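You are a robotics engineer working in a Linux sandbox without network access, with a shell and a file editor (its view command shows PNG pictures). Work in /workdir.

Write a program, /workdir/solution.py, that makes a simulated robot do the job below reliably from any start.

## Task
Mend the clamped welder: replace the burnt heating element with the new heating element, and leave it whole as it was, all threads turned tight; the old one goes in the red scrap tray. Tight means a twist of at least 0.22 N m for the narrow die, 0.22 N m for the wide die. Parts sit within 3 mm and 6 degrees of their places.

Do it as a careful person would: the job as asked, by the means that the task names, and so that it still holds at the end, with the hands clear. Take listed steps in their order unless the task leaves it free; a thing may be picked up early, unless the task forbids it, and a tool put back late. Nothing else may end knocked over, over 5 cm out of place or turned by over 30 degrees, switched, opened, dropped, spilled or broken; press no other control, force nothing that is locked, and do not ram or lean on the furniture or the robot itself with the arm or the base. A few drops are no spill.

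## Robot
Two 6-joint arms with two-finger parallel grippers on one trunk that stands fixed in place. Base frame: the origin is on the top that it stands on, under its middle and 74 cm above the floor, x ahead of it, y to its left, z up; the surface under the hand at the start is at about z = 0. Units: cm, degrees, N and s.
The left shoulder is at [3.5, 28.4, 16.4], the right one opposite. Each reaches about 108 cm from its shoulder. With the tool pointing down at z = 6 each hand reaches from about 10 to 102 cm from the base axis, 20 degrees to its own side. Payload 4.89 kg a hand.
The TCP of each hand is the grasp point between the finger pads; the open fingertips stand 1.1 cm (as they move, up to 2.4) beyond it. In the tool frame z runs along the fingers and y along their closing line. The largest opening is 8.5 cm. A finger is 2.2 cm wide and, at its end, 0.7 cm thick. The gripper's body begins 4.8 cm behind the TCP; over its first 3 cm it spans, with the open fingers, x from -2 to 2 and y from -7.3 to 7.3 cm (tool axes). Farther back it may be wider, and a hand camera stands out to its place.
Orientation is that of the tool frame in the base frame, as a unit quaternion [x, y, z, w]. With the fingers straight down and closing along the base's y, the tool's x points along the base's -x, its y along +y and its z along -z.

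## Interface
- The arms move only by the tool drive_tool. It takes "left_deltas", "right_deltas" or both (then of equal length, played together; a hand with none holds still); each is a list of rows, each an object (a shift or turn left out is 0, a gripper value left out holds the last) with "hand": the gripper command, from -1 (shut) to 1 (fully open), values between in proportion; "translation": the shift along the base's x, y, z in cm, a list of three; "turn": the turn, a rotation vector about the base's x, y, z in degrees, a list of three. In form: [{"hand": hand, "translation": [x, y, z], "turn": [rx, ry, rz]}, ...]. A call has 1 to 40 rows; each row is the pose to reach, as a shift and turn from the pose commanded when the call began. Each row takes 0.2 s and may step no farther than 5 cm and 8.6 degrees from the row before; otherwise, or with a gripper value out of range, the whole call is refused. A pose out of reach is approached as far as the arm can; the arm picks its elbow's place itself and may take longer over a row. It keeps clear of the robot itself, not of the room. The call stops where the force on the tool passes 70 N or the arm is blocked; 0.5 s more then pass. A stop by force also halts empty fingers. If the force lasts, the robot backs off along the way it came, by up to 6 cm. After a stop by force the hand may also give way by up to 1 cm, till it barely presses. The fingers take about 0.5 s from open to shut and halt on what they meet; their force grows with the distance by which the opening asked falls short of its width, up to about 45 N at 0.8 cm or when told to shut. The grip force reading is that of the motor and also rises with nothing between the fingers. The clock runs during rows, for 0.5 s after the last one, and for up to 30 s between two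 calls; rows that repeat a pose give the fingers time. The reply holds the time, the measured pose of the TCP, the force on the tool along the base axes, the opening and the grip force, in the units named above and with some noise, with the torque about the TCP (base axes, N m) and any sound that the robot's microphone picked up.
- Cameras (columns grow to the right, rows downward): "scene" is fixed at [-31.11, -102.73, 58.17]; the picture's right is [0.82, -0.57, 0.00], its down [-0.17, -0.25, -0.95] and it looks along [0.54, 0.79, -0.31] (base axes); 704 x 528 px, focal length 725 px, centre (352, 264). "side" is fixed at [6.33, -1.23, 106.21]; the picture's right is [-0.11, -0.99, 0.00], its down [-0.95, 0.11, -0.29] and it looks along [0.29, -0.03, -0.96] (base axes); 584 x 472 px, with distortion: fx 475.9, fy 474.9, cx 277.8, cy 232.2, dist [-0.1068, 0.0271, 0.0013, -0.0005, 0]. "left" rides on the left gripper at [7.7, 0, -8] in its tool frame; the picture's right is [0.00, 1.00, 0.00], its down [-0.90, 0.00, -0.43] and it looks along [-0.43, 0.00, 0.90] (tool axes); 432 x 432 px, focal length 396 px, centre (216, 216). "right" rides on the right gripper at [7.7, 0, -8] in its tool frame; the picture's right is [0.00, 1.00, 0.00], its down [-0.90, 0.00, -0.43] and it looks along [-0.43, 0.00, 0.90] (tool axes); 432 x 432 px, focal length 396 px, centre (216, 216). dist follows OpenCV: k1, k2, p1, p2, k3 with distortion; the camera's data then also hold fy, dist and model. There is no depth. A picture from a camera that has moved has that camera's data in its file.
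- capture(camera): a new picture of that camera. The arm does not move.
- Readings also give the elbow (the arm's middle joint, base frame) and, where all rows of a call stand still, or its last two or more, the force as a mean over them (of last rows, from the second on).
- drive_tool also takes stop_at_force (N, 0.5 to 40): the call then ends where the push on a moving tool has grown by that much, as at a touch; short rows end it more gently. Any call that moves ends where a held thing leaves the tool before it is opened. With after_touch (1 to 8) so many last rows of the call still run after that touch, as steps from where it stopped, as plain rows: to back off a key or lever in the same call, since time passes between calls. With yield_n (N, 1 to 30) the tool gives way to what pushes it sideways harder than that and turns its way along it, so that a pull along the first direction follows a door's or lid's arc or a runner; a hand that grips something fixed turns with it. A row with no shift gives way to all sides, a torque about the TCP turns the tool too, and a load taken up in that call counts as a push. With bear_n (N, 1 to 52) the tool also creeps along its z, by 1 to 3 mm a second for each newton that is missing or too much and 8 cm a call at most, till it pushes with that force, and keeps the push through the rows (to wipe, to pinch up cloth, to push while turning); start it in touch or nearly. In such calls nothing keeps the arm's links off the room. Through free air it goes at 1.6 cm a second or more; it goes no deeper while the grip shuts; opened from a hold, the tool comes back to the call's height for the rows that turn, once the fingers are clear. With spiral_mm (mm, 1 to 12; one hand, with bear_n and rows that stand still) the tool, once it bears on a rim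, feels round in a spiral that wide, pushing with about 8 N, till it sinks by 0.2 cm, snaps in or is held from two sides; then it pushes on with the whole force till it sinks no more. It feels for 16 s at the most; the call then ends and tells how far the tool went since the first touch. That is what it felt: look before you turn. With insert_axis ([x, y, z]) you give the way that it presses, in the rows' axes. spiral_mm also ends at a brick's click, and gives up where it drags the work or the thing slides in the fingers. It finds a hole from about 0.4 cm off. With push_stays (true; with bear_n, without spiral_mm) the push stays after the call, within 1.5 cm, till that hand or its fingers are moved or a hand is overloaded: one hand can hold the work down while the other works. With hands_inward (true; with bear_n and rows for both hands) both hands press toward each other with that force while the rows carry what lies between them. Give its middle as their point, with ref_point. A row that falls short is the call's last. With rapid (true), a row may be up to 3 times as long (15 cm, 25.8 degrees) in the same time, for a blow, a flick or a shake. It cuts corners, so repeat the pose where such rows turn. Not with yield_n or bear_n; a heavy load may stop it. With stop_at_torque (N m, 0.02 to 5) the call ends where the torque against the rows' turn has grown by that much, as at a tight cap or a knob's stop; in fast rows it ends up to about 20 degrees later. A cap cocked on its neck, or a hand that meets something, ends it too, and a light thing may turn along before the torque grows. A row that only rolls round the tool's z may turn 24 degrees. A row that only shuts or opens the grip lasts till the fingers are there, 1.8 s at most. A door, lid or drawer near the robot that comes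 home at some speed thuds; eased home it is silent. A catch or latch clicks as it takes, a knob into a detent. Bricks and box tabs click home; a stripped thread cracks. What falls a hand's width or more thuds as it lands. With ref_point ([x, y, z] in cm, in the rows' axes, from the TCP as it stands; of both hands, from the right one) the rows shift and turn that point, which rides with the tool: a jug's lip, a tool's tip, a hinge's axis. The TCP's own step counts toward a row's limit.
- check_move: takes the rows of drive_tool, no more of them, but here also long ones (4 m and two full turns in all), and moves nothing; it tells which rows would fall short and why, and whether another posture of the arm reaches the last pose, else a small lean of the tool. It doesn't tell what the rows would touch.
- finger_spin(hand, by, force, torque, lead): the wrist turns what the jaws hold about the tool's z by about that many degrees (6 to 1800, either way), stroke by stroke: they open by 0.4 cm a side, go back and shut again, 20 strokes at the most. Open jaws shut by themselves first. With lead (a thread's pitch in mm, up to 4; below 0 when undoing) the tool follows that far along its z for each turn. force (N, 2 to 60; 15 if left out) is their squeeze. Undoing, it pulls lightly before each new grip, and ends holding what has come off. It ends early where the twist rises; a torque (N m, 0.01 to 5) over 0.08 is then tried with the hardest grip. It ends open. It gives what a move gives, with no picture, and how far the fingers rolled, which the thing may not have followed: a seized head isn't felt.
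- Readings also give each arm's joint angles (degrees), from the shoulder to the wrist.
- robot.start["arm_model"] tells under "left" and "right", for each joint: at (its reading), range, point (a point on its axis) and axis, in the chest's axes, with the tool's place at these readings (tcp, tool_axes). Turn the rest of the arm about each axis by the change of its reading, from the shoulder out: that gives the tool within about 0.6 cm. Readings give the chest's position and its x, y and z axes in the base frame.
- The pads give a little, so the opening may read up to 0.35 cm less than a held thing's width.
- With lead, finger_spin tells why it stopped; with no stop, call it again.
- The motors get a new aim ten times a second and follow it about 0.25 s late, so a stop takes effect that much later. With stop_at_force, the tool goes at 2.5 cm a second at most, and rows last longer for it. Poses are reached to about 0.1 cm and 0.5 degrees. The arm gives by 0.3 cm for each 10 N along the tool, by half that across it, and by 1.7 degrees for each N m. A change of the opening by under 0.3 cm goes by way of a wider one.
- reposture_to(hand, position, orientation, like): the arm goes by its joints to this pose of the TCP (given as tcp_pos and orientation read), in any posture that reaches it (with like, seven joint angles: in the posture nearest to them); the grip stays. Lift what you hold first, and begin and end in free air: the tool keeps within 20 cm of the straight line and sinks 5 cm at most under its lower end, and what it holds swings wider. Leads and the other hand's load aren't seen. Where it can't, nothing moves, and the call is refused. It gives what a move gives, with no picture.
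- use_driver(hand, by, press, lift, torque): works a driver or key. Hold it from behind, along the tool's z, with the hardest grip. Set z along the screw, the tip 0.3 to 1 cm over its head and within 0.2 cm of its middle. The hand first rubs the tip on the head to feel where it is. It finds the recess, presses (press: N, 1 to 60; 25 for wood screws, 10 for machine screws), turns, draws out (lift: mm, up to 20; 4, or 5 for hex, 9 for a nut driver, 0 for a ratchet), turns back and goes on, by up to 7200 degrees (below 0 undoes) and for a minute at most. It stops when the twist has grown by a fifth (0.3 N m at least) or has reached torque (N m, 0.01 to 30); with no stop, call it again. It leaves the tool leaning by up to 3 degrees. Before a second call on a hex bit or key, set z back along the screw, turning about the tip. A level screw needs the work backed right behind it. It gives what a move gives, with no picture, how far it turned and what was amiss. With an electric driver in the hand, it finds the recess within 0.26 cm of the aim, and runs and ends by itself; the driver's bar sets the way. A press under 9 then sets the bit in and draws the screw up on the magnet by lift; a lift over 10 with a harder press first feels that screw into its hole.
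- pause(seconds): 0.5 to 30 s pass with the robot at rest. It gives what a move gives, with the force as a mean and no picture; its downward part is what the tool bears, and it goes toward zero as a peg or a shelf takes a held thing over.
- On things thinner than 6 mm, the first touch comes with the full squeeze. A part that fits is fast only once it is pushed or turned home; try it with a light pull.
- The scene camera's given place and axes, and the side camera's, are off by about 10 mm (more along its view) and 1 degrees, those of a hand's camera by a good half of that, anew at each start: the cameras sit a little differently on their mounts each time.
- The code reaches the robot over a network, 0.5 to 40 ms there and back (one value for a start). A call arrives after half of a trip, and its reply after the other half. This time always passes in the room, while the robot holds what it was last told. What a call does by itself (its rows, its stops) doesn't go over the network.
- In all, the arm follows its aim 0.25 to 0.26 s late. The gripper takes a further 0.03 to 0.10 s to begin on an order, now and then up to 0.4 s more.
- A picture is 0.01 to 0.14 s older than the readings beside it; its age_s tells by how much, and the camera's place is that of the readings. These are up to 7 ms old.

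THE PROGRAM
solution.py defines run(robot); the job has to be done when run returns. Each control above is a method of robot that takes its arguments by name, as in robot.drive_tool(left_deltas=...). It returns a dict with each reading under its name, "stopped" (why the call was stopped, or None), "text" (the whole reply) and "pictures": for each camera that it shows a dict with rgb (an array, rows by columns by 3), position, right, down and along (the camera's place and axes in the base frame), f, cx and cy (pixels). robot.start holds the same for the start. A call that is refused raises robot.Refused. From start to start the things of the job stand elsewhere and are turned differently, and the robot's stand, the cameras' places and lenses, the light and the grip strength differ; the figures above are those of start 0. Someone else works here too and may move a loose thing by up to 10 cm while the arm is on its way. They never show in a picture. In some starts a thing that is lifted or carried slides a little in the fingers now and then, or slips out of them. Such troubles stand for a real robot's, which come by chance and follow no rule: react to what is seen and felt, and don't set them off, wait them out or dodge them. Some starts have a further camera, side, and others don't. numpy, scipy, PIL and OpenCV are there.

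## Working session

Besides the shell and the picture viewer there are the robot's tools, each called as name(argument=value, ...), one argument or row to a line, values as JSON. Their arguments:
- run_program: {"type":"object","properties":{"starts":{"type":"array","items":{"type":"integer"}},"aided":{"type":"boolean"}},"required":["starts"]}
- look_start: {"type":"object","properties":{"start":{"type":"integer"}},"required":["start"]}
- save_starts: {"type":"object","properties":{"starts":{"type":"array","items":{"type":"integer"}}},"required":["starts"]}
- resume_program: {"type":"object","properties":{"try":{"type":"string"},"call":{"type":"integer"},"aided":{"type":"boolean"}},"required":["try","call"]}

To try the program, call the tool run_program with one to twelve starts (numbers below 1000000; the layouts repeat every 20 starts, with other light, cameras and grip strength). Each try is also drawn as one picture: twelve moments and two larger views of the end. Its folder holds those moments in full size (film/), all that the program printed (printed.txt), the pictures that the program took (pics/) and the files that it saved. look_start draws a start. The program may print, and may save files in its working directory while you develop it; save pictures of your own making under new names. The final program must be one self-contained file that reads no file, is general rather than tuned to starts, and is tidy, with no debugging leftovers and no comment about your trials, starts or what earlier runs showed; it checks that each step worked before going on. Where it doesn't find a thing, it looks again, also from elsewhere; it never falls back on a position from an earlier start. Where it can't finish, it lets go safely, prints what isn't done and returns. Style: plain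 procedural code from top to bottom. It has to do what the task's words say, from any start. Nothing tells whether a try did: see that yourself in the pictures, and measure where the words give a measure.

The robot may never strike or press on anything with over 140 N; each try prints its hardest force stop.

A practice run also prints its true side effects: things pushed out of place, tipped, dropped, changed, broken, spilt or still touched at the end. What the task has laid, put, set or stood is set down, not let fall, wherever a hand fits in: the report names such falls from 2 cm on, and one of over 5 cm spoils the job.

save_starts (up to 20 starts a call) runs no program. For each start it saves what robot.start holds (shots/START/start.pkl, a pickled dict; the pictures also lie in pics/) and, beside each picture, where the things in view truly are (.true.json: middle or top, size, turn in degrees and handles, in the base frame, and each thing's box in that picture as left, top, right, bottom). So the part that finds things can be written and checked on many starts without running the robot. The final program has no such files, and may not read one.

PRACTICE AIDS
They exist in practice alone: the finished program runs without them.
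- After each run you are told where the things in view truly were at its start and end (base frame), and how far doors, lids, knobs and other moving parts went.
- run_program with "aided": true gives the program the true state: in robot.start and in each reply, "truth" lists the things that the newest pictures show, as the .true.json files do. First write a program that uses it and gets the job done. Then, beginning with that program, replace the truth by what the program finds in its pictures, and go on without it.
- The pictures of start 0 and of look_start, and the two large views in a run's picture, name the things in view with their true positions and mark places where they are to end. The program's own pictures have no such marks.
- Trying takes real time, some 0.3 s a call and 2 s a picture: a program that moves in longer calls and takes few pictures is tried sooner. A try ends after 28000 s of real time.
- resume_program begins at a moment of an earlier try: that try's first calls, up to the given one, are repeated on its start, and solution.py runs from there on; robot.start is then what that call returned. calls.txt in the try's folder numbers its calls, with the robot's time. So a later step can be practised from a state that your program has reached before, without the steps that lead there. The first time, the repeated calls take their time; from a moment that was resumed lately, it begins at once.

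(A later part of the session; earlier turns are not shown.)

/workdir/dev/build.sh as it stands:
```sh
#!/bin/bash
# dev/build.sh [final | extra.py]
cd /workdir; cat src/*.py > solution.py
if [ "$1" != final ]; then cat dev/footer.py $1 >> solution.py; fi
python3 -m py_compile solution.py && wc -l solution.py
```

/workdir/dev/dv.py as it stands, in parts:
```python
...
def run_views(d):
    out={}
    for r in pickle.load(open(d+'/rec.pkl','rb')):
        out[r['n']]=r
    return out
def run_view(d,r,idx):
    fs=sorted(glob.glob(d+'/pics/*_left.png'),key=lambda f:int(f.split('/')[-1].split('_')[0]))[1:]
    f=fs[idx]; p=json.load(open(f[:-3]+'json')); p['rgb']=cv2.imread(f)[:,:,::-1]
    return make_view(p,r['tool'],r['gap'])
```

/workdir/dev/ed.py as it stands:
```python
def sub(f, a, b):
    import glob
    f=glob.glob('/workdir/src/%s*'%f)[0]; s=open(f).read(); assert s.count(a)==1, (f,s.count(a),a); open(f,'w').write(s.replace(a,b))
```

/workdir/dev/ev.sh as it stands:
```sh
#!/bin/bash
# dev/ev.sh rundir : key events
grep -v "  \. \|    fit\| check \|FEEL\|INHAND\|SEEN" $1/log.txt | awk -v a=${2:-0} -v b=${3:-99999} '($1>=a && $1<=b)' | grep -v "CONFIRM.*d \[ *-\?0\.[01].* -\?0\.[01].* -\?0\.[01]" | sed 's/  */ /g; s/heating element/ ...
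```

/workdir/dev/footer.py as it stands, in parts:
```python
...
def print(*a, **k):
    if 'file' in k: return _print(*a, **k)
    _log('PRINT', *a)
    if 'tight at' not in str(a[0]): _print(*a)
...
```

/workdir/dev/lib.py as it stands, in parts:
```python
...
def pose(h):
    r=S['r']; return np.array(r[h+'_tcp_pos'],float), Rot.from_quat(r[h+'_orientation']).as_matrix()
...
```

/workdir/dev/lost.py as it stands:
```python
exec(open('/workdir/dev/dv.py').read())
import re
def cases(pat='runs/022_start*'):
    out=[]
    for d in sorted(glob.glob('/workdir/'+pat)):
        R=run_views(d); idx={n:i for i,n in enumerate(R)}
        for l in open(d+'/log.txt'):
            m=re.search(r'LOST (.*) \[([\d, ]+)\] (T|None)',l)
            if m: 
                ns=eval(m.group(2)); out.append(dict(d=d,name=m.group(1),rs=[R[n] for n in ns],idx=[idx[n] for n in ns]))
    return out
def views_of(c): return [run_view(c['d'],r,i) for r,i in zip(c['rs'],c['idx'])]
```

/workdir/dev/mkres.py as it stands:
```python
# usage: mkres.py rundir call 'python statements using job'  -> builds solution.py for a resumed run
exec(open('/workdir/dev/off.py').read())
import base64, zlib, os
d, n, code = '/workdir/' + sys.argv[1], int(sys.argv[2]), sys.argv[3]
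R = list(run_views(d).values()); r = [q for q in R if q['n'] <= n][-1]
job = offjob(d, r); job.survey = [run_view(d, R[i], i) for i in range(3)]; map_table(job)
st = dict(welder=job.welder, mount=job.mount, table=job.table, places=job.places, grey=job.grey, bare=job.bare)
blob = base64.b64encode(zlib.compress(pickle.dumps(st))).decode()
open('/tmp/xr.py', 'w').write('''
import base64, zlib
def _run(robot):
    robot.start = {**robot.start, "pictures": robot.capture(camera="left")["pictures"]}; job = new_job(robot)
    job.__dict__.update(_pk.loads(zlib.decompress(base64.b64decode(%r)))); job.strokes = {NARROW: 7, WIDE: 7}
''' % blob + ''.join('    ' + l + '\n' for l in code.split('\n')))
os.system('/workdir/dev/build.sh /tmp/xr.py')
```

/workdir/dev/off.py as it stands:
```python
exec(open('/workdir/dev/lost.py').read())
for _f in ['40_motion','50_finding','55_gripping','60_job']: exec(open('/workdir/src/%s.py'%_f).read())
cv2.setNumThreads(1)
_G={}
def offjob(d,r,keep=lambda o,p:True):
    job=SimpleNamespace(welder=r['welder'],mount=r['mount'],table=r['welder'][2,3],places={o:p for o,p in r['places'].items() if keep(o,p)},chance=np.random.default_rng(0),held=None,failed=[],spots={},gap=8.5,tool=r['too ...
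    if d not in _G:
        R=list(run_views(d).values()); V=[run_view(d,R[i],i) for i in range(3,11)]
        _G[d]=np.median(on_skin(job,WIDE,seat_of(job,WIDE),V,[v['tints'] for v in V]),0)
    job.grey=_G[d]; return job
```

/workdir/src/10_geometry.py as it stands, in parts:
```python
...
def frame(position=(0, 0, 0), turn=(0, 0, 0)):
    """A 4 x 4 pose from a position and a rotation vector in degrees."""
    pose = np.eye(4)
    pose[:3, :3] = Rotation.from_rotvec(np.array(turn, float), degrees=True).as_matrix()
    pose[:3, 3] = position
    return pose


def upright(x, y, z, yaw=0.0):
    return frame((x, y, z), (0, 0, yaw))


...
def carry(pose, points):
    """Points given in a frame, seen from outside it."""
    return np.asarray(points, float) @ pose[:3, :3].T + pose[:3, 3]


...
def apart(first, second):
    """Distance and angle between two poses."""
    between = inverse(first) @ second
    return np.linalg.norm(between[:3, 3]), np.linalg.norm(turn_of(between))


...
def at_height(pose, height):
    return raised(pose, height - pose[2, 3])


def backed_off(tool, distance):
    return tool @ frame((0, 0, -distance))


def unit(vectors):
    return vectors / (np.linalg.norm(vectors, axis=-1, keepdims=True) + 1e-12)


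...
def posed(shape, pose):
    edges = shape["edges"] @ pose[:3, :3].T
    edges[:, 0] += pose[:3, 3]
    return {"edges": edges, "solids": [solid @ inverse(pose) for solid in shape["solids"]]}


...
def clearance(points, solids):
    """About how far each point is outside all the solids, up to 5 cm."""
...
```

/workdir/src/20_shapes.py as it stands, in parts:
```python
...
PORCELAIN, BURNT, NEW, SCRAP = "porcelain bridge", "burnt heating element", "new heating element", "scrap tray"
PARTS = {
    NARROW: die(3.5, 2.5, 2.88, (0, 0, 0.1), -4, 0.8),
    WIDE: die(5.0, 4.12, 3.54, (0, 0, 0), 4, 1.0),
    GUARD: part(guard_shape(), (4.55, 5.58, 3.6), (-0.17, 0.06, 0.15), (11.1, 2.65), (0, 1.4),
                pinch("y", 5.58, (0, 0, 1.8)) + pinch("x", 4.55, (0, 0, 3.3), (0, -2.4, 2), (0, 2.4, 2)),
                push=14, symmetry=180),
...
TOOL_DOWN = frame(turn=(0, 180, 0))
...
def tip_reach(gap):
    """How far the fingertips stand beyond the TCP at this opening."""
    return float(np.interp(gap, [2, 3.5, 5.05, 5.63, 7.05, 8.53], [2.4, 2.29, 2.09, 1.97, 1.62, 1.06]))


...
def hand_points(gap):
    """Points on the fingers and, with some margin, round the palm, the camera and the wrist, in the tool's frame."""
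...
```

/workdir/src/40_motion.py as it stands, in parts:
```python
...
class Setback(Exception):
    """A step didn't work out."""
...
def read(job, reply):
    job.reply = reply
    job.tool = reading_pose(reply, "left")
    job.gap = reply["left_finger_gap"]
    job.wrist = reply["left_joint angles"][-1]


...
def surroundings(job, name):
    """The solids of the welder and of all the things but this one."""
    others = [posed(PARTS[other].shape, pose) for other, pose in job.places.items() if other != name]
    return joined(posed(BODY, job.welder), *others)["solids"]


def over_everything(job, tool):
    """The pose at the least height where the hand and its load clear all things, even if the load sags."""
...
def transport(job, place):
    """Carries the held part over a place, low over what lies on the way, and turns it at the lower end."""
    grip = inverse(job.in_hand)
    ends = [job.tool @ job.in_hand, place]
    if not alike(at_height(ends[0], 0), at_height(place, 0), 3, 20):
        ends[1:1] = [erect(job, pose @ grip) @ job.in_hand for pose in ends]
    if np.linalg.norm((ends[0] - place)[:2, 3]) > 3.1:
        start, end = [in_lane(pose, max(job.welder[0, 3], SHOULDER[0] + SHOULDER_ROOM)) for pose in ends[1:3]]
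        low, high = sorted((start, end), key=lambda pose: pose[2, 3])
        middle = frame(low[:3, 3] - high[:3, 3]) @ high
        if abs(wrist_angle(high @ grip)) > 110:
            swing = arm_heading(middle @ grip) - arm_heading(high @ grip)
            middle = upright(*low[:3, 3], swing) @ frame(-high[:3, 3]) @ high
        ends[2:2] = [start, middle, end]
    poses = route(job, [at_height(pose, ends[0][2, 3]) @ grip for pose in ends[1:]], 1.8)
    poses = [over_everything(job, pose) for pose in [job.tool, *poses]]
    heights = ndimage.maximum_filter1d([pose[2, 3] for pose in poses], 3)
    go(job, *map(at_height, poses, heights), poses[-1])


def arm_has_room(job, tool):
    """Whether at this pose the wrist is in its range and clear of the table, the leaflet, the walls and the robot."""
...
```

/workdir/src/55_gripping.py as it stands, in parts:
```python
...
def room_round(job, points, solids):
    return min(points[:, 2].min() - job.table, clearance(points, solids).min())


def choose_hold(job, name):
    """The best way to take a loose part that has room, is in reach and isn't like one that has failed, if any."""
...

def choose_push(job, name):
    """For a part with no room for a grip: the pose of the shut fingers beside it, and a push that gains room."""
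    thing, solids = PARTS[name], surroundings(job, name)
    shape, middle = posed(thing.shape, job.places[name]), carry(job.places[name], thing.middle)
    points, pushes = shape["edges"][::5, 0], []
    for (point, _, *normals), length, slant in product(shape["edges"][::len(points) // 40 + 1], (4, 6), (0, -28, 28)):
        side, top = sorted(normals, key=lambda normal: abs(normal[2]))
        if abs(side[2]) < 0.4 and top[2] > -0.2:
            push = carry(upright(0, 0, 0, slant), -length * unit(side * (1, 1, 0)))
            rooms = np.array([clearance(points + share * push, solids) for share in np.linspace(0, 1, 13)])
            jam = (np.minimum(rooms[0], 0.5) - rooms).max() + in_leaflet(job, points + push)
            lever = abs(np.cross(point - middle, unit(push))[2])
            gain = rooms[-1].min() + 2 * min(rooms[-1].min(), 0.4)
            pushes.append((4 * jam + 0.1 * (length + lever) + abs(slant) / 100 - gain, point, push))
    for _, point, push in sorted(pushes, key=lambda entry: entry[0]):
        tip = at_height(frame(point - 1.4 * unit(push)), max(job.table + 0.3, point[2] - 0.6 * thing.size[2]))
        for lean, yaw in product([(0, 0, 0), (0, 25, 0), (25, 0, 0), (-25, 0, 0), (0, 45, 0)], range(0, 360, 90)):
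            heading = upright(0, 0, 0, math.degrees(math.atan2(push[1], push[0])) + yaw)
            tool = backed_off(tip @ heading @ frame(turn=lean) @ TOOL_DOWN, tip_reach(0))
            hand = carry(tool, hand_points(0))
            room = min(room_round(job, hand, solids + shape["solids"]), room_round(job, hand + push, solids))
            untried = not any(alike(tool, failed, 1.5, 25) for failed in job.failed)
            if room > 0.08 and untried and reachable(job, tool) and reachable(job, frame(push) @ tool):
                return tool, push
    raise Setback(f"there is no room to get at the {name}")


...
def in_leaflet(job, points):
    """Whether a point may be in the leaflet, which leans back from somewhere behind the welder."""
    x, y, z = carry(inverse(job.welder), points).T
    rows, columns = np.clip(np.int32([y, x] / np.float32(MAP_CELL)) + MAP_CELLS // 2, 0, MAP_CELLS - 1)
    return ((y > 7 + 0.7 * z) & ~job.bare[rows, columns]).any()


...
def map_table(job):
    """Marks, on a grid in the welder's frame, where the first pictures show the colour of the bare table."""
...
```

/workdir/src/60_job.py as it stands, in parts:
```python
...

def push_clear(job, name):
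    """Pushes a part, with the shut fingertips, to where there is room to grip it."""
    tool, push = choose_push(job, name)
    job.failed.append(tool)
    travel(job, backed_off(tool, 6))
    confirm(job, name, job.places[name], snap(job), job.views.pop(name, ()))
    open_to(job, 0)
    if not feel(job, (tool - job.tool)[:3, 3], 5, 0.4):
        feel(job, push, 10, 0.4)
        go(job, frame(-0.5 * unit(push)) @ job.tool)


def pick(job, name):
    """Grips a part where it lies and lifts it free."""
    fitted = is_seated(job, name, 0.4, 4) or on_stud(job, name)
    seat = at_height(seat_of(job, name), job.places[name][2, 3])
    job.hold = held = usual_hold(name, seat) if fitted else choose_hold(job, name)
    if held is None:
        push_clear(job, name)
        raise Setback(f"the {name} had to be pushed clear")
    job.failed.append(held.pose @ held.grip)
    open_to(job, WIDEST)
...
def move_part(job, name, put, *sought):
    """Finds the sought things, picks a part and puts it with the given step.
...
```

```bash
cd /workdir; cat > dev/t78.py <<'E'
exec(open('/workdir/dev/off.py').read())
def reachable(job,t):
    x,y=t[:2,3]
    return arm_has_room(job,t) and math.dist((x,y),(6,42))>26 and y>-29 and math.hypot(x,y)>12
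d='/workdir/runs/048_start144'; R=list(run_views(d).values())
d0='/workdir/runs/034_start144'; R0=list(run_views(d0).values()); r0=[q for q in R0 if q['n']<=344][-1]
job=offjob(d0,r0); job.survey=[run_view(d0,R0[i],i) for i in range(3)]; map_table(job)
print({k:v[:3,3] for k,v in job.places.items()})
name=PORCELAIN
for r in R:
    if r['n'] in (25,):
        job.places[name]=r['places'][name]
        thing, solids = PARTS[name], surroundings(job, name)
        shape, middle = posed(thing.shape, job.places[name]), carry(job.places[name], thing.middle)
        points, pushes = shape["edges"][::5, 0], []
        for (point, _, *normals), length, slant in product(shape["edges"][::len(shape["edges"]) // 100 + 1], (2.5, 4, 6), (0, -28, 28)):
            side, top = sorted(normals, key=lambda normal: abs(normal[2]))
            if abs(side[2]) < 0.4 and top[2] > -0.2:
                push = carry(upright(0, 0, 0, slant), -length * unit(side * (1, 1, 0)))
                rooms = np.array([clearance(points + share * push, solids) for share in np.linspace(0, 1, 13)])
                jam = (np.minimum(rooms[0], 0.5) - rooms).max() + in_leaflet(job, points + push)
                lever = abs(np.cross(point - middle, unit(push))[2])
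                pushes.append((4 * jam + 0.1 * (length + lever) + abs(slant) / 100 - rooms[-1].min(), point, push, jam, rooms[-1].min()))
        n=0; print(len(pushes))
        for c, point, push,jam,rm in sorted(pushes, key=lambda entry: entry[0]):
            tip = at_height(frame(point - 1.4 * unit(push)), max(job.table + 0.3, point[2] - 0.6 * thing.size[2]))
            best=(-9,)
            for lean, yaw in product([(0, 0, 0), (0, 25, 0), (25, 0, 0), (-25, 0, 0), (0, 45, 0)], range(0, 360, 45)):
                heading = upright(0, 0, 0, math.degrees(math.atan2(push[1], push[0])) + yaw)
                tool = backed_off(tip @ heading @ frame(turn=lean) @ TOOL_DOWN, tip_reach(0))
                hand = carry(tool, hand_points(0))
                room = min(room_round(job, hand, solids + shape["solids"]), room_round(job, hand + push, solids), room_round(job, hand + push/2, solids))
                if reachable(job,tool): best=max(best,(room,lean,yaw))
            if best[0]>0:
                print('%.2f'%c,point,push,'%.2f %.2f'%(jam,rm),best); n+=1
                if n>14: break
        print()
E
time python3 dev/t78.py
```

```text
{'narrow die': array([17.08,  1.06,  0.03]), 'wide die': array([16.67, -6.96, -0.01]), 'terminal guard': array([ 26.1 , -16.51,  -0.04]), 'upper half plate': array([26.16, -2.99,  0.06]), 'porcelain bridge': array([ 31.11, -15.25,   0.04]), 'burnt heating element': array([28.76, 21.56,  0.45]), 'scrap tray': array([28.66, 21.54, -0.09]), 'new heating element': array([38.2 , -5.36,  3.86])}
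369
2.33 [ 30.11 -13.2    1.21] [ 0.53 -2.44  0.  ] 0.43 -0.04 (np.float64(0.0320403113984774), (0, 25, 0), 135)
2.70 [ 31.12 -16.41   1.15] [0.93 2.32 0.  ] 0.52 -0.04 (np.float64(0.096124598125094), (25, 0, 0), 270)
2.74 [ 31.38 -16.71   1.15] [0.93 2.32 0.  ] 0.52 -0.04 (np.float64(0.1045809006190126), (25, 0, 0), 270)
2.75 [ 30.11 -13.2    1.21] [ 0.84 -3.91  0.  ] 0.50 -0.04 (np.float64(0.0320403113984774), (0, 25, 0), 135)
2.77 [ 30.9  -13.98   1.22] [-1.91 -1.61  0.  ] 0.59 -0.03 (np.float64(0.0013992492858676542), (25, 0, 0), 315)
2.77 [ 31.64 -17.02   1.15] [0.93 2.32 0.  ] 0.52 -0.04 (np.float64(0.026675977104140713), (0, 0, 0), 225)
2.88 [ 31.16 -14.28   1.22] [-0.93 -2.32  0.  ] 0.59 0.05 (np.float64(0.012481681031015768), (0, 25, 0), 180)
2.95 [ 30.64 -13.67   1.22] [-0.93 -2.32  0.  ] 0.59 0.05 (np.float64(0.04011780990428925), (0, 25, 0), 90)
3.42 [ 30.2  -13.13   1.12] [ 2.32 -0.93  0.  ] 0.65 -0.15 (np.float64(0.05529426894386624), (0, 0, 0), 225)

real	0m50.520s
user	0m49.949s
sys	0m0.361s
```

```bash
cd /workdir; python3 - <<'E'
exec(open('/workdir/dev/ed.py').read())
sub('55','''            room = min(room_round(job, hand, solids + shape["solids"]), room_round(job, hand + push, solids))
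''','''            room = min(room_round(job, hand, solids + shape["solids"]),
                       room_round(job, np.r_[hand + push / 2, hand + push], solids))
''')
sub('55','''def choose_push(job, name):
''','''def in_the_way(job, name):
    """A parked part that can be taken away, and without which there would be room to grip this one, if any."""
    for other, spot in job.spots.items():
        if other != name and apart(spot, job.places[other])[0] < 1 and apart(spot, job.places[name])[0] < 20:
            without = SimpleNamespace(**vars(job))
            without.places = {thing: pose for thing, pose in job.places.items() if thing != other}
            if choose_hold(without, name) and choose_hold(job, other):
                return other
    return None


def choose_push(job, name):
''')
sub('60','''def pick(job, name):
''','''def make_room(job, name):
    """Makes room for a grip on a part: parks a neighbour elsewhere if that helps, or else pushes the part clear."""
    neighbour = in_the_way(job, name)
    if neighbour:
        job.failed_spots.append(job.spots[neighbour])
        move_part(job, neighbour, park)
    else:
        push_clear(job, name)


def pick(job, name):
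''')
sub('60','''        push_clear(job, name)
        raise Setback(f"the {name} had to be pushed clear")
''','''        make_room(job, name)
        raise Setback(f"room had to be made for a grip on the {name}")
''')
E
python3 dev/mkres.py runs/034_start144 344 'job.spots = {n: job.places[n] for n in (UPPER, GUARD, WIDE, NARROW)}
locate(job, PORCELAIN); move_part(job, PORCELAIN, fit_part)
for n in (UPPER, GUARD): move_part(job, n, fit_part)'
```

```text
1779 solution.py
```

resume_program(
  try="runs/034_start144",
  call=307,
  aided=true,
)

```text
start 144: the program ran to its end; ended at 796 s after 164 calls; force stops 0; side effects: none; picture: runs/049_start144/film.png
truly, at the start (base frame, cm): new heating element middle [42.6, 16.8, 1.9], turned 68.0 degrees; upper half plate middle [38.2, -3.0, 4.8], turned -90.0 degrees; terminal guard middle [38.2, -14.1, 4.4], turned -90.0 degrees; narrow die middle [38.2, 1.0, 6.9], turned -90.0 degrees; wide die middle [38.2, -7.0, 7.2], turned -90.0 degrees; red scrap tray top [28.7, 21.5, 0.4], turned -90.0 degrees; leaflet middle [61.3, -0.7, 13.3], turned -91.0 degrees; red scrap tray middle [28.7, 21.5, 1.1], turned -90.0 degrees
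truly, at the end (base frame, cm): new heating element middle [38.2, -5.4, 4.7], turned -90.0 degrees; upper half plate middle [38.2, -3.1, 4.8], turned -90.0 degrees; terminal guard middle [38.2, -14.1, 4.4], turned -90.0 degrees; narrow die middle [17.1, 1.0, 1.5], turned -170.0 degrees; wide die middle [16.7, -7.0, 1.8], turned -166.0 degrees; burnt heating element middle [28.8, 21.5, 1.3], turned -90.0 degrees; red scrap tray top [28.7, 21.5, 0.4], turned -90.0 degrees; leaflet middle [61.3, -0.7, 13.3], turned -91.0 degrees; red scrap tray middle [28.7, 21.5, 1.1], turned -90.0 degrees
setback: room had to be made for a grip on the porcelain bridge
t=796
```

```bash
cd /workdir; dev/ev.sh runs/049_start144 | head -30; diff -r src dev/src_042
```

```text
 18 554.8 RECOG porcelain bridge [5, 9, 13, 18] [ 31.17 -15.21 -0.01] y-139.7 t4.8 0.74 142
 18 554.8 LOCATE porcelain bridge [ 31.17 -15.21 -0.01] y-139.7 t4.8 T [31.1, -15.3, 0.6] y-140.0 t180 z[0.0, 1.2]
 19 554.8 GRIP porcelain bridge False w 1.4 skew 0.0 up [-0. -0. 1.] tool [ 30.06 -14.27 2.82] y-49.8 t4.8
 20 554.8 GRIP terminal guard True w 5.58 skew 0.0 up [0. 0. 1.] tool [ 26.11 -16.51 3.34] y-89.9 t0.1
 21 554.8 GRIP terminal guard True w 5.58 skew 0.0 up [0. 0. 1.] tool [ 26.11 -16.51 3.34] y-89.9 t0.1
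 24 577.1 CONFIRM terminal guard [ 25.94 -16.47 -0.04] y-88.2 t0.2 d [-0.05 -0.16 -0. ] T [26.0, -16.5, 1.8] y-88.0 t0 z[0.0, 3.7]
 32 587.8 SPOT terminal guard [ 20.15 -17.46 -0. ] y-90.0 t0.0 tool [ 20.15 -17.46 3.38] y-90.0 t0.0
 41 599.0 DONE terminal guard park
 41 599.0 PRINT setback: room had to be made for a grip on the porcelain bridge
 60 621.6 RECOG porcelain bridge [47, 51, 55, 60] [ 31.12 -15.24 -0.03] y40.4 t1.8 0.80 169
 60 621.6 LOCATE porcelain bridge [ 31.12 -15.24 -0.03] y-139.6 t1.8 T [31.1, -15.3, 0.6] y-140.0 t180 z[0.0, 1.2]
 61 621.6 GRIP porcelain bridge False w 1.4 skew 0.0 up [-0. -0. 1.] tool [ 30.13 -14.22 2.8 ] y-49.6 t1.8
 64 640.0 CONFIRM porcelain bridge [ 31.13 -15.25 -0.01] y-139.6 t2.0 d [-0. 0.01 0.02] T [31.1, -15.3, 0.6] y-140.0 t180 z[0.0, 1.2]
 72 652.0 SPOT porcelain bridge [ 28.15 -22.46 -0. ] y-0.0 t0.0 tool [ 28.15 -23.86 2.85] y90.0 t0.0
 96 685.6 RECOG porcelain bridge [83, 87, 91, 96] [ 28.14 -22.33 -0.01] y179.3 t1.5 0.88 171
 96 685.6 LOCATE porcelain bridge [ 28.14 -22.33 -0.01] y-0.7 t1.5 T [28.2, -22.4, 0.6] y-1.0 t180 z[0.0, 1.2]
 97 685.6 GRIP porcelain bridge True w 4.4 skew 0.0 up [0. 0. 1.] tool [ 28.47 -22.34 2.37] y-0.7 t1.5
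 99 700.6 CONFIRM porcelain bridge [ 28.13 -22.33 0.05] y-0.8 t0.8 d [-0.01 0. 0.06] T [28.2, -22.4, 0.6] y-1.0 t180 z[0.0, 1.2]
 121 731.4 CONFIRM porcelain bridge [ 38.19 -14.17 4.54] y-89.9 t0.2 d [0. 0.04 0.04] T [38.2, -14.3, 5.1] y-90.0 t180 z[4.5, 5.7]
 121 731.4 DONE porcelain bridge fit_part
 122 731.4 GRIP upper half plate True w 5.6 skew 0.0 up [0. 0. 1.] tool [26.16 -3. 2.23] y-90.0 t0.1
 141 763.9 CONFIRM upper half plate [38.16 -3.02 4.26] y-90.0 t0.1 d [0.06 0. 0.06] T [38.2, -3.1, 4.8] y-90.0 t0 z[4.2, 5.4]
 141 763.9 DONE upper half plate fit_part
 142 763.9 GRIP terminal guard True w 5.58 skew 0.0 up [0. 0. 1.] tool [ 20.17 -17.49 3.32] y-89.7 t0.2
 144 767.2 CONFIRM terminal guard [ 20.16 -17.47 -0.03] y-89.8 t0.4 d [-0.01 0. 0.02] T [20.2, -17.5, 1.8] y-90.0 t0 z[0.0, 3.7]
 164 796.3 DONE terminal guard fit_part
diff -r src/55_gripping.py dev/src_042/55_gripping.py
142,152d141
< def in_the_way(job, name):
<     """A parked part that can be taken away, and without which there would be room to grip this one, if any."""
<     for other, spot in job.spots.items():
<         if other != name and apart(spot, job.places[other])[0] < 1 and apart(spot, job.places[name])[0] < 20:
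<             without = SimpleNamespace(**vars(job))
<             without.places = {thing: pose for thing, pose in job.places.items() if thing != other}
<             if choose_hold(without, name) and choose_hold(job, other):
<                 return other
<     return None
< 
< 
158c147
<     for (point, _, *normals), length, slant in product(shape["edges"][::len(points) // 40 + 1], (4, 6), (0, -28, 28)):
---
>     for (point, _, *normals), length in product(shape["edges"][::len(points) // 40 + 1], (4, 7)):
161c150
<             push = carry(upright(0, 0, 0, slant), -length * unit(side * (1, 1, 0)))
---
>             push = -length * unit(side * (1, 1, 0))
164,166c153,154
<             lever = abs(np.cross(point - middle, unit(push))[2])
<             gain = rooms[-1].min() + 2 * min(rooms[-1].min(), 0.4)
<             pushes.append((4 * jam + 0.1 * (length + lever) + abs(slant) / 100 - gain, point, push))
---
>             lever = abs(np.cross(point - middle, side)[2])
>             pushes.append((4 * jam + 0.1 * (length + lever) - rooms[-1].min(), point, push))
173,176c161,162
<             room = min(room_round(job, hand, solids + shape["solids"]),
<                        room_round(job, np.r_[hand + push / 2, hand + push], solids))
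<             untried = not any(alike(tool, failed, 1.5, 25) for failed in job.failed)
<             if room > 0.08 and untried and reachable(job, tool) and reachable(job, frame(push) @ tool):
---
>             room = min(room_round(job, hand, solids + shape["solids"]), room_round(job, hand + push, solids))
>             if room > 0.08 and reachable(job, tool) and reachable(job, frame(push) @ tool):
diff -r src/60_job.py dev/src_042/60_job.py
54d53
<     job.failed.append(tool)
63,72d61
< def make_room(job, name):
<     """Makes room for a grip on a part: parks a neighbour elsewhere if that helps, or else pushes the part clear."""
<     neighbour = in_the_way(job, name)
<     if neighbour:
<         job.failed_spots.append(job.spots[neighbour])
<         move_part(job, neighbour, park)
<     else:
<         push_clear(job, name)
< 
< 
79,80c68,69
<         make_room(job, name)
<         raise Setback(f"room had to be made for a grip on the {name}")
---
>         push_clear(job, name)
>         raise Setback(f"the {name} had to be pushed clear")
```

```bash
cd /workdir; dev/ev.sh runs/044_start1227 | grep -n "new\|WELDER" | head -20; ls shots | head -50 | tr '\n' ' '
```

```text
1: 35 59.2 WELDER [28.3 -2.96 0.04] y-90.0 t0.0 [ 0.31 -0.11 -0.37] [ 0.14 -0.26 0.06] T [28.2, -3.0, 4.8] y-90.0 t0 z[4.2, 5.4]
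25: 273 472.9 RECOG new  [260, 264, 268, 273] [39.32 25.95 1.08] y-178.5 t7.6 0.76 664
26: 273 472.9 LOCATE new  [39.32 25.95 1.08] y-178.5 t7.6 T [39.3, 25.8, 1.8] y-179.0 t7 z[-0.3, 3.9]
27: 274 472.9 GRIP new  True w 4.78 skew 0.0 up [0. 0. 1.] tool [31.92 25.49 4.22] y-178.5 t7.6
28: 277 512.6 CONFIRM new  [39.32 25.94 1.05] y-178.5 t7.4 d [ 0. 0.01 -0.03] T [39.3, 25.8, 1.8] y-179.0 t7 z[-0.3, 3.9]
29: 297 556.2 DONE new  fit_part
0 1 10 11 12 13 14 15 16 17 18 19 2 3 4 5 6 7 8 9 
```

View /workdir/runs/044_start1227/film.png

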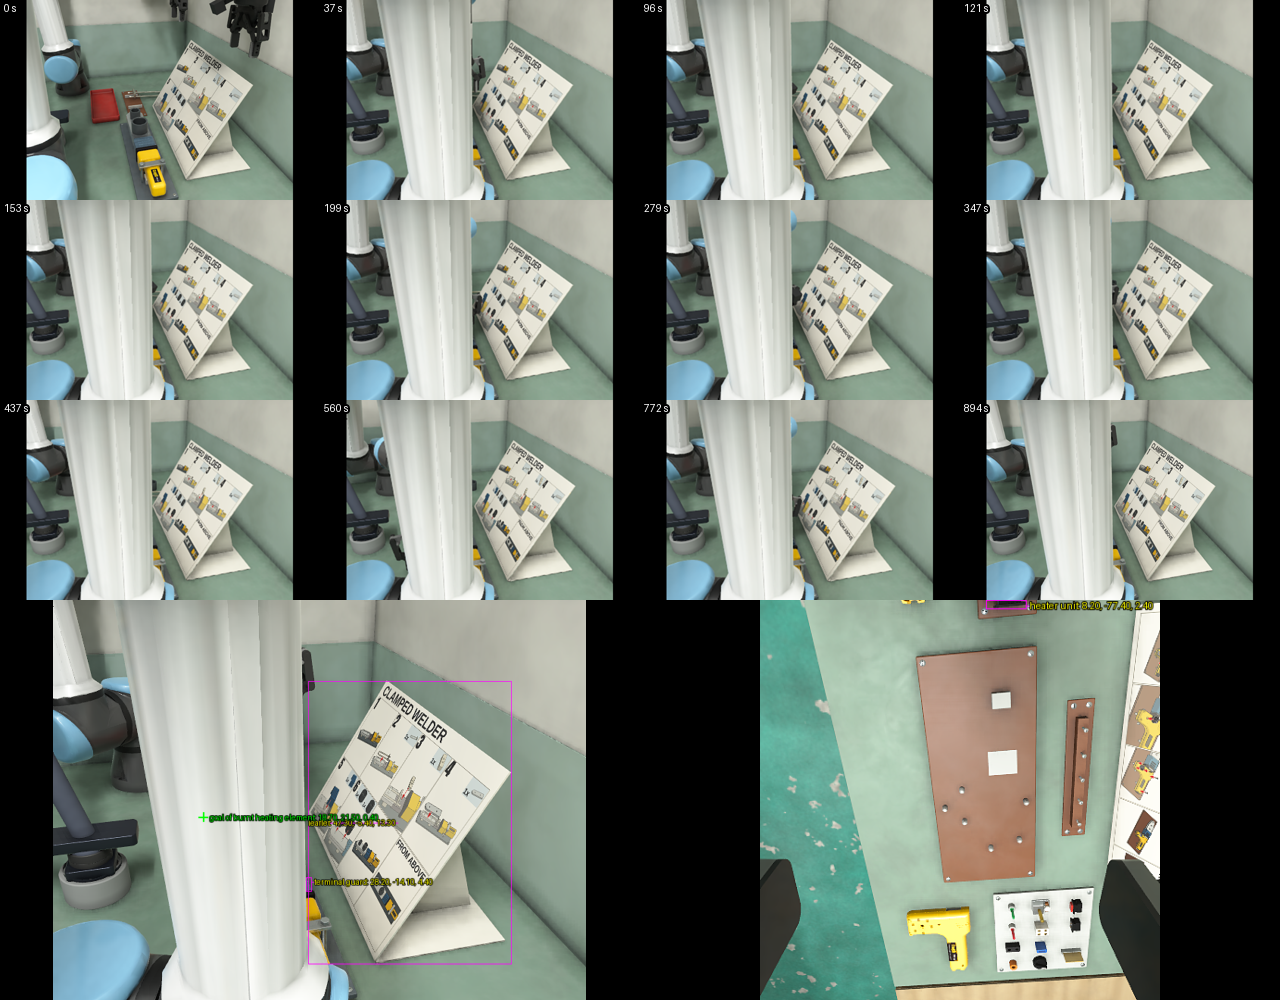

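```bash
cd /workdir; python3 - <<'E'
exec(open('/workdir/dev/ed.py').read())
sub('40','''        low, high = sorted((start, end), key=lambda pose: pose[2, 3])
''','''        low, high = sorted((start, end), key=lambda pose: over_everything(job, pose @ grip)[2, 3])
''')
E
dev/build.sh; awk 'length>120' src/*.py
```

```text
1771 solution.py
```

run_program(
  starts=[307,327,300,301,302,303,304,305,306,308,309,310],
)

```text
start 307: the program ran to its end; ended at 997 s after 552 calls; force stops 0; side effects: none; picture: runs/050_start307/film.png
truly, at the start (base frame, cm): new heating element middle [39.3, 25.8, 1.8], turned -179.0 degrees; upper half plate middle [28.2, -3.0, 4.8], turned -90.0 degrees; terminal guard middle [28.2, -14.1, 4.4], turned -90.0 degrees; narrow die middle [28.2, 1.0, 6.9], turned -90.0 degrees; wide die middle [28.2, -7.0, 7.2], turned -90.0 degrees; red scrap tray top [18.7, 21.5, 0.4], turned -90.0 degrees; leaflet middle [46.9, -4.8, 13.3], turned -91.0 degrees
truly, at the end (base frame, cm): new heating element middle [28.2, -5.4, 4.7], turned -90.0 degrees; upper half plate middle [28.1, -3.1, 4.8], turned -90.0 degrees; terminal guard middle [28.2, -14.1, 4.4], turned -90.0 degrees; narrow die middle [28.2, 1.0, 6.8], turned 25.0 degrees; wide die middle [28.2, -7.0, 7.2], turned 32.0 degrees; burnt heating element middle [18.8, 20.2, 1.3], turned -90.0 degrees; red scrap tray top [18.7, 21.5, 0.4], turned -90.0 degrees; leaflet middle [46.9, -4.8, 13.3], turned -91.0 degrees; red scrap tray middle [18.7, 21.5, 1.1], turned -90.0 degrees; heater unit middle [8.2, -77.4, 2.4], turned -90.0 degrees
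setback: the new heating element doesn't sit right
The welder is mended.
t=997

start 327: the program ran to its end; ended at 1021 s after 555 calls; force stops 0; side effects: none; picture: runs/050_start327/film.png
truly, at the start (base frame, cm): new heating element middle [39.3, 25.8, 1.8], turned -179.0 degrees; upper half plate middle [28.2, -3.0, 4.8], turned -90.0 degrees; terminal guard middle [28.2, -14.1, 4.4], turned -90.0 degrees; narrow die middle [28.2, 1.0, 6.9], turned -90.0 degrees; wide die middle [28.2, -7.0, 7.2], turned -90.0 degrees; red scrap tray top [18.7, 21.5, 0.4], turned -90.0 degrees; leaflet middle [46.6, -5.1, 13.3], turned -92.0 degrees
truly, at the end (base frame, cm): upper half plate middle [28.2, -3.1, 4.8], turned -90.0 degrees; terminal guard middle [28.2, -14.1, 4.4], turned -90.0 degrees; narrow die middle [28.2, 1.0, 6.8], turned 25.0 degrees; wide die middle [28.2, -7.0, 7.2], turned 36.0 degrees; burnt heating element middle [18.7, 21.6, 1.3], turned -90.0 degrees; red scrap tray top [18.7, 21.5, 0.4], turned -90.0 degrees; leaflet middle [46.6, -5.1, 13.3], turned -92.0 degrees; red scrap tray middle [18.7, 21.5, 1.1], turned -90.0 degrees; heater unit middle [8.2, -77.4, 2.4], turned -90.0 degrees
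setback: there is no room for the new heating element on the table
setback: there is no room for the new heating element on the table
The welder is mended.
t=1021

start 300: the program ran to its end; ended at 838 s after 492 calls; force stops 0; side effects: none; picture: runs/050_start300/film.png
truly, at the start (base frame, cm): new heating element middle [47.5, -4.2, 0.9], turned -87.0 degrees; upper half plate middle [38.2, -3.0, 4.8], turned -90.0 degrees; terminal guard middle [38.2, -14.1, 4.4], turned -90.0 degrees; narrow die middle [38.2, 1.0, 6.9], turned -90.0 degrees; wide die middle [38.2, -7.0, 7.2], turned -90.0 degrees; red scrap tray top [28.7, 21.5, 0.4], turned -90.0 degrees; leaflet middle [63.1, -2.0, 13.3], turned -90.0 degrees; red scrap tray middle [28.7, 21.5, 1.1], turned -90.0 degrees
truly, at the end (base frame, cm): new heating element middle [38.2, -5.4, 4.7], turned -90.0 degrees; upper half plate middle [38.2, -3.1, 4.8], turned -90.0 degrees; terminal guard middle [38.2, -14.1, 4.4], turned -90.0 degrees; narrow die middle [38.2, 1.0, 6.8], turned 30.0 degrees; wide die middle [38.2, -7.0, 7.2], turned 32.0 degrees; burnt heating element middle [28.7, 21.5, 1.3], turned -90.0 degrees; red scrap tray top [28.7, 21.5, 0.4], turned -90.0 degrees; leaflet middle [63.1, -2.0, 13.3], turned -90.0 degrees; red scrap tray middle [28.7, 21.5, 1.1], turned -90.0 degrees
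The welder is mended.
t=838

start 301: the program ran to its end; ended at 846 s after 478 calls; force stops 0; side effects: none; picture: runs/050_start301/film.png
truly, at the start (base frame, cm): new heating element middle [46.0, 13.9, 1.2], turned -84.0 degrees; upper half plate middle [38.2, -3.0, 4.8], turned -90.0 degrees; terminal guard middle [38.2, -14.1, 4.4], turned -90.0 degrees; narrow die middle [38.2, 1.0, 6.9], turned -90.0 degrees; wide die middle [38.2, -7.0, 7.2], turned -90.0 degrees; red scrap tray top [31.2, 19.1, 0.4], turned -84.0 degrees; leaflet middle [62.3, -9.3, 13.3], turned -89.0 degrees; red scrap tray middle [31.2, 19.1, 1.1], turned -84.0 degrees
truly, at the end (base frame, cm): new heating element middle [38.2, -5.4, 4.7], turned -90.0 degrees; upper half plate middle [38.2, -3.1, 4.8], turned -90.0 degrees; terminal guard middle [38.2, -14.1, 4.4], turned -90.0 degrees; narrow die middle [38.2, 1.0, 6.8], turned 29.0 degrees; wide die middle [38.2, -7.0, 7.2], turned 29.0 degrees; burnt heating element middle [31.1, 19.0, 1.3], turned -84.0 degrees; red scrap tray top [31.2, 19.1, 0.4], turned -84.0 degrees; leaflet middle [62.3, -9.3, 13.3], turned -89.0 degrees; red scrap tray middle [31.2, 19.1, 1.1], turned -84.0 degrees
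The welder is mended.
t=846

start 302: the program ran to its end; ended at 842 s after 487 calls; force stops 0; side effects: none; picture: runs/050_start302/film.png
truly, at the start (base frame, cm): new heating element middle [44.0, 18.2, 1.8], turned -95.0 degrees; upper half plate middle [38.2, -3.0, 4.8], turned -90.0 degrees; terminal guard middle [38.2, -14.1, 4.4], turned -90.0 degrees; narrow die middle [38.2, 1.0, 6.9], turned -90.0 degrees; wide die middle [38.2, -7.0, 7.2], turned -90.0 degrees; red scrap tray top [28.7, 21.5, 0.4], turned -90.0 degrees; leaflet middle [61.6, -3.3, 13.3], turned -90.0 degrees
truly, at the end (base frame, cm): new heating element middle [38.2, -5.3, 4.7], turned -90.0 degrees; upper half plate middle [38.2, -3.1, 4.8], turned -90.0 degrees; terminal guard middle [38.2, -14.1, 4.4], turned -90.0 degrees; narrow die middle [38.2, 1.0, 6.8], turned 26.0 degrees; wide die middle [38.2, -7.0, 7.2], turned 31.0 degrees; burnt heating element middle [28.6, 21.5, 1.3], turned -90.0 degrees; red scrap tray top [28.7, 21.5, 0.4], turned -90.0 degrees; leaflet middle [61.6, -3.3, 13.3], turned -90.0 degrees; red scrap tray middle [28.7, 21.5, 1.1], turned -90.0 degrees
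The welder is mended.
t=842

start 303: the program ran to its end; ended at 836 s after 480 calls; force stops 0; side effects: none; picture: runs/050_start303/film.png
truly, at the start (base frame, cm): new heating element middle [43.1, 31.1, 2.1], turned 84.0 degrees; upper half plate middle [38.2, 2.0, 4.8], turned -90.0 degrees; terminal guard middle [38.2, -9.1, 4.4], turned -90.0 degrees; narrow die middle [38.2, 6.0, 6.9], turned -90.0 degrees; wide die middle [38.2, -2.0, 7.2], turned -90.0 degrees; red scrap tray top [28.7, 26.5, 0.4], turned -90.0 degrees; leaflet middle [57.2, -3.8, 13.3], turned -92.0 degrees
truly, at the end (base frame, cm): new heating element middle [38.2, -0.4, 4.7], turned -90.0 degrees; upper half plate middle [38.2, 1.9, 4.8], turned -90.0 degrees; terminal guard middle [38.2, -9.1, 4.4], turned -90.0 degrees; narrow die middle [38.2, 6.0, 6.8], turned 30.0 degrees; wide die middle [38.2, -2.0, 7.2], turned 34.0 degrees; burnt heating element middle [28.7, 26.4, 1.3], turned -90.0 degrees; red scrap tray top [28.7, 26.5, 0.4], turned -90.0 degrees; leaflet middle [57.2, -3.8, 13.3], turned -92.0 degrees; red scrap tray middle [28.7, 26.5, 1.1], turned -90.0 degrees
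The welder is mended.
t=836

start 304: the program ran to its end; ended at 1008 s after 560 calls; force stops 0; side effects: none; picture: runs/050_start304/film.png
truly, at the start (base frame, cm): new heating element middle [42.6, 16.8, 1.9], turned 68.0 degrees; upper half plate middle [38.2, -3.0, 4.8], turned -90.0 degrees; terminal guard middle [38.2, -14.1, 4.4], turned -90.0 degrees; narrow die middle [38.2, 1.0, 6.9], turned -90.0 degrees; wide die middle [38.2, -7.0, 7.2], turned -90.0 degrees; red scrap tray top [28.7, 21.5, 0.4], turned -90.0 degrees; leaflet middle [61.3, -0.7, 13.3], turned -91.0 degrees
truly, at the end (base frame, cm): new heating element middle [38.2, -5.4, 4.7], turned -90.0 degrees; upper half plate middle [38.2, -3.0, 4.8], turned -90.0 degrees; terminal guard middle [38.2, -14.1, 4.4], turned -90.0 degrees; narrow die middle [38.2, 1.0, 6.8], turned 27.0 degrees; wide die middle [38.2, -7.0, 7.2], turned 29.0 degrees; burnt heating element middle [28.7, 21.5, 1.3], turned -90.0 degrees; red scrap tray top [28.7, 21.5, 0.4], turned -90.0 degrees; leaflet middle [61.3, -0.7, 13.3], turned -91.0 degrees; red scrap tray middle [28.7, 21.5, 1.1], turned -90.0 degrees
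setback: the new heating element slipped out of the fingers
The welder is mended.
t=1008

start 305: the program ran to its end; ended at 1009 s after 553 calls; force stops 0; side effects: none; picture: runs/050_start305/film.png
truly, at the start (base frame, cm): new heating element middle [45.5, 32.1, 1.8], turned -72.0 degrees; upper half plate middle [38.2, 7.0, 4.8], turned -90.0 degrees; terminal guard middle [38.2, -4.1, 4.4], turned -90.0 degrees; narrow die middle [38.2, 11.0, 6.9], turned -90.0 degrees; wide die middle [38.2, 3.0, 7.2], turned -90.0 degrees; red scrap tray top [28.7, 31.5, 0.4], turned -90.0 degrees; leaflet middle [58.2, -3.1, 13.3], turned -88.0 degrees; red scrap tray middle [28.7, 31.5, 1.1], turned -90.0 degrees
truly, at the end (base frame, cm): new heating element middle [38.2, 4.7, 4.7], turned -90.0 degrees; upper half plate middle [38.3, 6.9, 4.8], turned -90.0 degrees; terminal guard middle [38.2, -4.1, 4.4], turned -90.0 degrees; narrow die middle [38.2, 11.0, 6.8], turned 33.0 degrees; wide die middle [38.2, 3.0, 7.2], turned 31.0 degrees; burnt heating element middle [28.7, 31.6, 1.3], turned -90.0 degrees; red scrap tray top [28.7, 31.5, 0.4], turned -90.0 degrees; leaflet middle [58.2, -3.1, 13.3], turned -88.0 degrees; red scrap tray middle [28.7, 31.5, 1.1], turned -90.0 degrees
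setback: the porcelain bridge has shifted in the fingers
The welder is mended.
t=1009

start 306: the program ran to its end; ended at 918 s after 532 calls; force stops 0; side effects: none; picture: runs/050_start306/film.png
truly, at the start (base frame, cm): new heating element middle [41.9, 20.5, 1.7], turned 109.0 degrees; upper half plate middle [33.2, 7.0, 4.8], turned -90.0 degrees; terminal guard middle [33.2, -4.1, 4.4], turned -90.0 degrees; narrow die middle [33.2, 11.0, 6.9], turned -90.0 degrees; wide die middle [33.2, 3.0, 7.2], turned -90.0 degrees; burnt heating element middle [33.2, 4.7, 4.7], turned -90.0 degrees; red scrap tray top [23.7, 31.5, 0.4], turned -90.0 degrees; leaflet middle [58.1, 8.0, 13.3], turned -90.0 degrees; red scrap tray middle [23.7, 31.5, 1.1], turned -90.0 degrees
truly, at the end (base frame, cm): new heating element middle [33.2, 4.7, 4.7], turned -90.0 degrees; upper half plate middle [33.2, 7.0, 4.8], turned -90.0 degrees; terminal guard middle [33.2, -4.1, 4.4], turned -90.0 degrees; narrow die middle [33.2, 11.0, 6.8], turned 49.0 degrees; wide die middle [33.2, 3.0, 7.2], turned 38.0 degrees; burnt heating element middle [23.7, 31.5, 1.3], turned -91.0 degrees; red scrap tray top [23.7, 31.5, 0.4], turned -90.0 degrees; leaflet middle [58.1, 8.0, 13.3], turned -90.0 degrees; red scrap tray middle [23.7, 31.5, 1.1], turned -90.0 degrees
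setback: the narrow die slipped out of the fingers
The welder is mended.
t=918

start 308: the program ran to its end; ended at 831 s after 465 calls; force stops 0; side effects: none; picture: runs/050_start308/film.png
truly, at the start (base frame, cm): new heating element middle [35.7, 26.7, 2.5], turned -90.0 degrees; upper half plate middle [33.2, 2.0, 4.8], turned -90.0 degrees; terminal guard middle [33.2, -9.1, 4.4], turned -90.0 degrees; narrow die middle [33.2, 6.0, 6.9], turned -90.0 degrees; wide die middle [33.2, -2.0, 7.2], turned -90.0 degrees; red scrap tray top [23.7, 26.5, 0.4], turned -90.0 degrees; leaflet middle [50.8, -7.2, 13.3], turned -87.0 degrees; red scrap tray middle [23.7, 26.5, 1.1], turned -90.0 degrees
truly, at the end (base frame, cm): new heating element middle [33.2, -0.4, 4.7], turned -90.0 degrees; upper half plate middle [33.2, 1.9, 4.8], turned -90.0 degrees; terminal guard middle [33.2, -9.1, 4.4], turned -90.0 degrees; narrow die middle [33.2, 6.0, 6.9], turned 28.0 degrees; wide die middle [33.2, -2.0, 7.2], turned 28.0 degrees; burnt heating element middle [23.8, 26.4, 1.3], turned -90.0 degrees; red scrap tray top [23.7, 26.5, 0.4], turned -90.0 degrees; leaflet middle [50.8, -7.2, 13.3], turned -87.0 degrees; red scrap tray middle [23.7, 26.5, 1.1], turned -90.0 degrees
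The welder is mended.
t=831

start 309: the program ran to its end; ended at 859 s after 497 calls; force stops 0; side effects: none; picture: runs/050_start309/film.png
truly, at the start (base frame, cm): new heating element middle [40.7, 22.8, 1.8], turned -115.0 degrees; upper half plate middle [33.2, -3.0, 4.8], turned -90.0 degrees; terminal guard middle [33.2, -14.1, 4.4], turned -90.0 degrees; narrow die middle [33.2, 1.0, 6.9], turned -90.0 degrees; wide die middle [33.2, -7.0, 7.2], turned -90.0 degrees; red scrap tray top [23.7, 21.5, 0.4], turned -90.0 degrees; leaflet middle [58.1, -2.0, 13.3], turned -90.0 degrees; red scrap tray middle [23.7, 21.5, 1.1], turned -90.0 degrees
truly, at the end (base frame, cm): new heating element middle [33.2, -5.4, 4.7], turned -90.0 degrees; upper half plate middle [33.2, -3.1, 4.8], turned -90.0 degrees; terminal guard middle [33.2, -14.1, 4.4], turned -90.0 degrees; narrow die middle [33.2, 1.0, 6.8], turned 28.0 degrees; wide die middle [33.2, -7.0, 7.2], turned 27.0 degrees; burnt heating element middle [23.7, 21.5, 1.3], turned -90.0 degrees; red scrap tray top [23.7, 21.5, 0.4], turned -90.0 degrees; leaflet middle [58.1, -2.0, 13.3], turned -90.0 degrees; red scrap tray middle [23.7, 21.5, 1.1], turned -90.0 degrees; heater unit middle [13.2, -77.4, 2.4], turned -90.0 degrees
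The welder is mended.
t=860

start 310: the program ran to its end; ended at 847 s after 485 calls; force stops 0; side effects: none; picture: runs/050_start310/film.png
truly, at the start (base frame, cm): new heating element middle [43.9, 27.1, 2.0], turned -64.0 degrees; upper half plate middle [38.2, 2.0, 4.8], turned -90.0 degrees; terminal guard middle [38.2, -9.1, 4.4], turned -90.0 degrees; narrow die middle [38.2, 6.0, 6.9], turned -90.0 degrees; wide die middle [38.2, -2.0, 7.2], turned -90.0 degrees; leaflet middle [62.4, 3.7, 13.3], turned -90.0 degrees; red scrap tray middle [28.7, 26.5, 1.1], turned -90.0 degrees
truly, at the end (base frame, cm): new heating element middle [38.2, -0.3, 4.7], turned -90.0 degrees; upper half plate middle [38.2, 1.9, 4.8], turned -90.0 degrees; terminal guard middle [38.2, -9.1, 4.4], turned -90.0 degrees; narrow die middle [38.2, 6.0, 6.8], turned 31.0 degrees; wide die middle [38.2, -2.0, 7.2], turned 29.0 degrees; burnt heating element middle [28.8, 26.6, 1.3], turned -90.0 degrees; leaflet middle [62.4, 3.7, 13.3], turned -90.0 degrees; red scrap tray middle [28.7, 26.5, 1.1], turned -90.0 degrees
The welder is mended.
t=847
```

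```bash
cd /workdir; for s in 307 327; do echo == $s; dev/ev.sh runs/050_start$s | awk '/DONE burnt/{f=1} f{print} /DONE new/{exit}'; done
```

```text
== 307
 260 454.4 DONE burnt  scrap
 278 476.9 RECOG new  [265, 269, 273, 278] [39.47 27.61 0.39] y161.5 t1.5 0.79 740
 278 476.9 LOCATE new  [39.47 27.61 0.39] y161.5 t1.5 None
 279 476.9 GRIP new  True w 4.78 skew 0.0 up [0. 0. 1.] tool [32.27 29.98 3.08] y161.5 t1.5
 303 561.0 CONFIRM new  [28.08 -5.69 3.97] y-89.7 t0.3 d [ 0.29 -0.13 0.16] None
 303 561.0 PRINT setback: the new  doesn't sit right
 322 583.6 RECOG new  [309, 313, 317, 322] [28.08 -5.55 4.3 ] y-89.3 t1.7 0.72 524
 322 583.6 LOCATE new  [28.08 -5.55 4.3 ] y-89.3 t1.7 None
 323 583.6 GRIP new  True w 4.78 skew 0.0 up [0. 0. 1.] tool [ 28.15 -13.26 6.61] y-89.3 t1.7
 326 620.4 CONFIRM new  [28.08 -5.56 4.3 ] y-89.3 t1.6 d [ 0. 0. -0.] None
 355 665.6 CONFIRM new  [28.28 -5.4 3.89] y-90.0 t0.1 d [0. 0.08 0.07] None
 355 665.6 DONE new  fit_part
== 327
 253 437.6 DONE burnt  scrap
 271 459.4 RECOG new  [258, 262, 266, 271] [39.11 25.91 1.04] y-178.4 t7.1 0.77 658
 271 459.4 LOCATE new  [39.11 25.91 1.04] y-178.4 t7.1 None
 272 459.4 GRIP new  False w 3.98 skew 0.0 up [-0. 0. 1.] tool [38.3 25.71 3.13] y1.6 t7.1
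 281 508.7 free_spot RAISED there is no room for the new  on the table
 281 508.7 PRINT setback: there is no room for the new  on the table
 281 508.7 free_spot RAISED there is no room for the new  on the table
 281 508.7 free_spot RAISED there is no room for the new  on the table
 281 508.7 free_spot RAISED there is no room for the new  on the table
 304 538.3 RECOG new  [291, 295, 299, 304] [39.07 25.89 1.02] y-178.5 t7.1 0.78 692
 304 538.3 LOCATE new  [39.07 25.89 1.02] y-178.5 t7.1 None
 305 538.3 GRIP new  False w 3.98 skew 0.0 up [-0. 0. 1.] tool [38.26 25.7 3.11] y1.5 t7.1
 314 587.1 free_spot RAISED there is no room for the new  on the table
 314 587.1 PRINT setback: there is no room for the new  on the table
 314 587.1 free_spot RAISED there is no room for the new  on the table
 314 587.1 free_spot RAISED there is no room for the new  on the table
 314 587.1 free_spot RAISED there is no room for the new  on the table
 337 616.9 RECOG new  [324, 328, 332, 337] [39.12 25.95 1.01] y-178.4 t7.6 0.77 693
 337 616.9 LOCATE new  [39.12 25.95 1.01] y-178.4 t7.6 None
 338 616.9 GRIP new  True w 4.78 skew 0.0 up [0. 0. 1.] tool [31.73 25.48 4.17] y-178.4 t7.6
 365 703.5 DONE new  fit_part
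```

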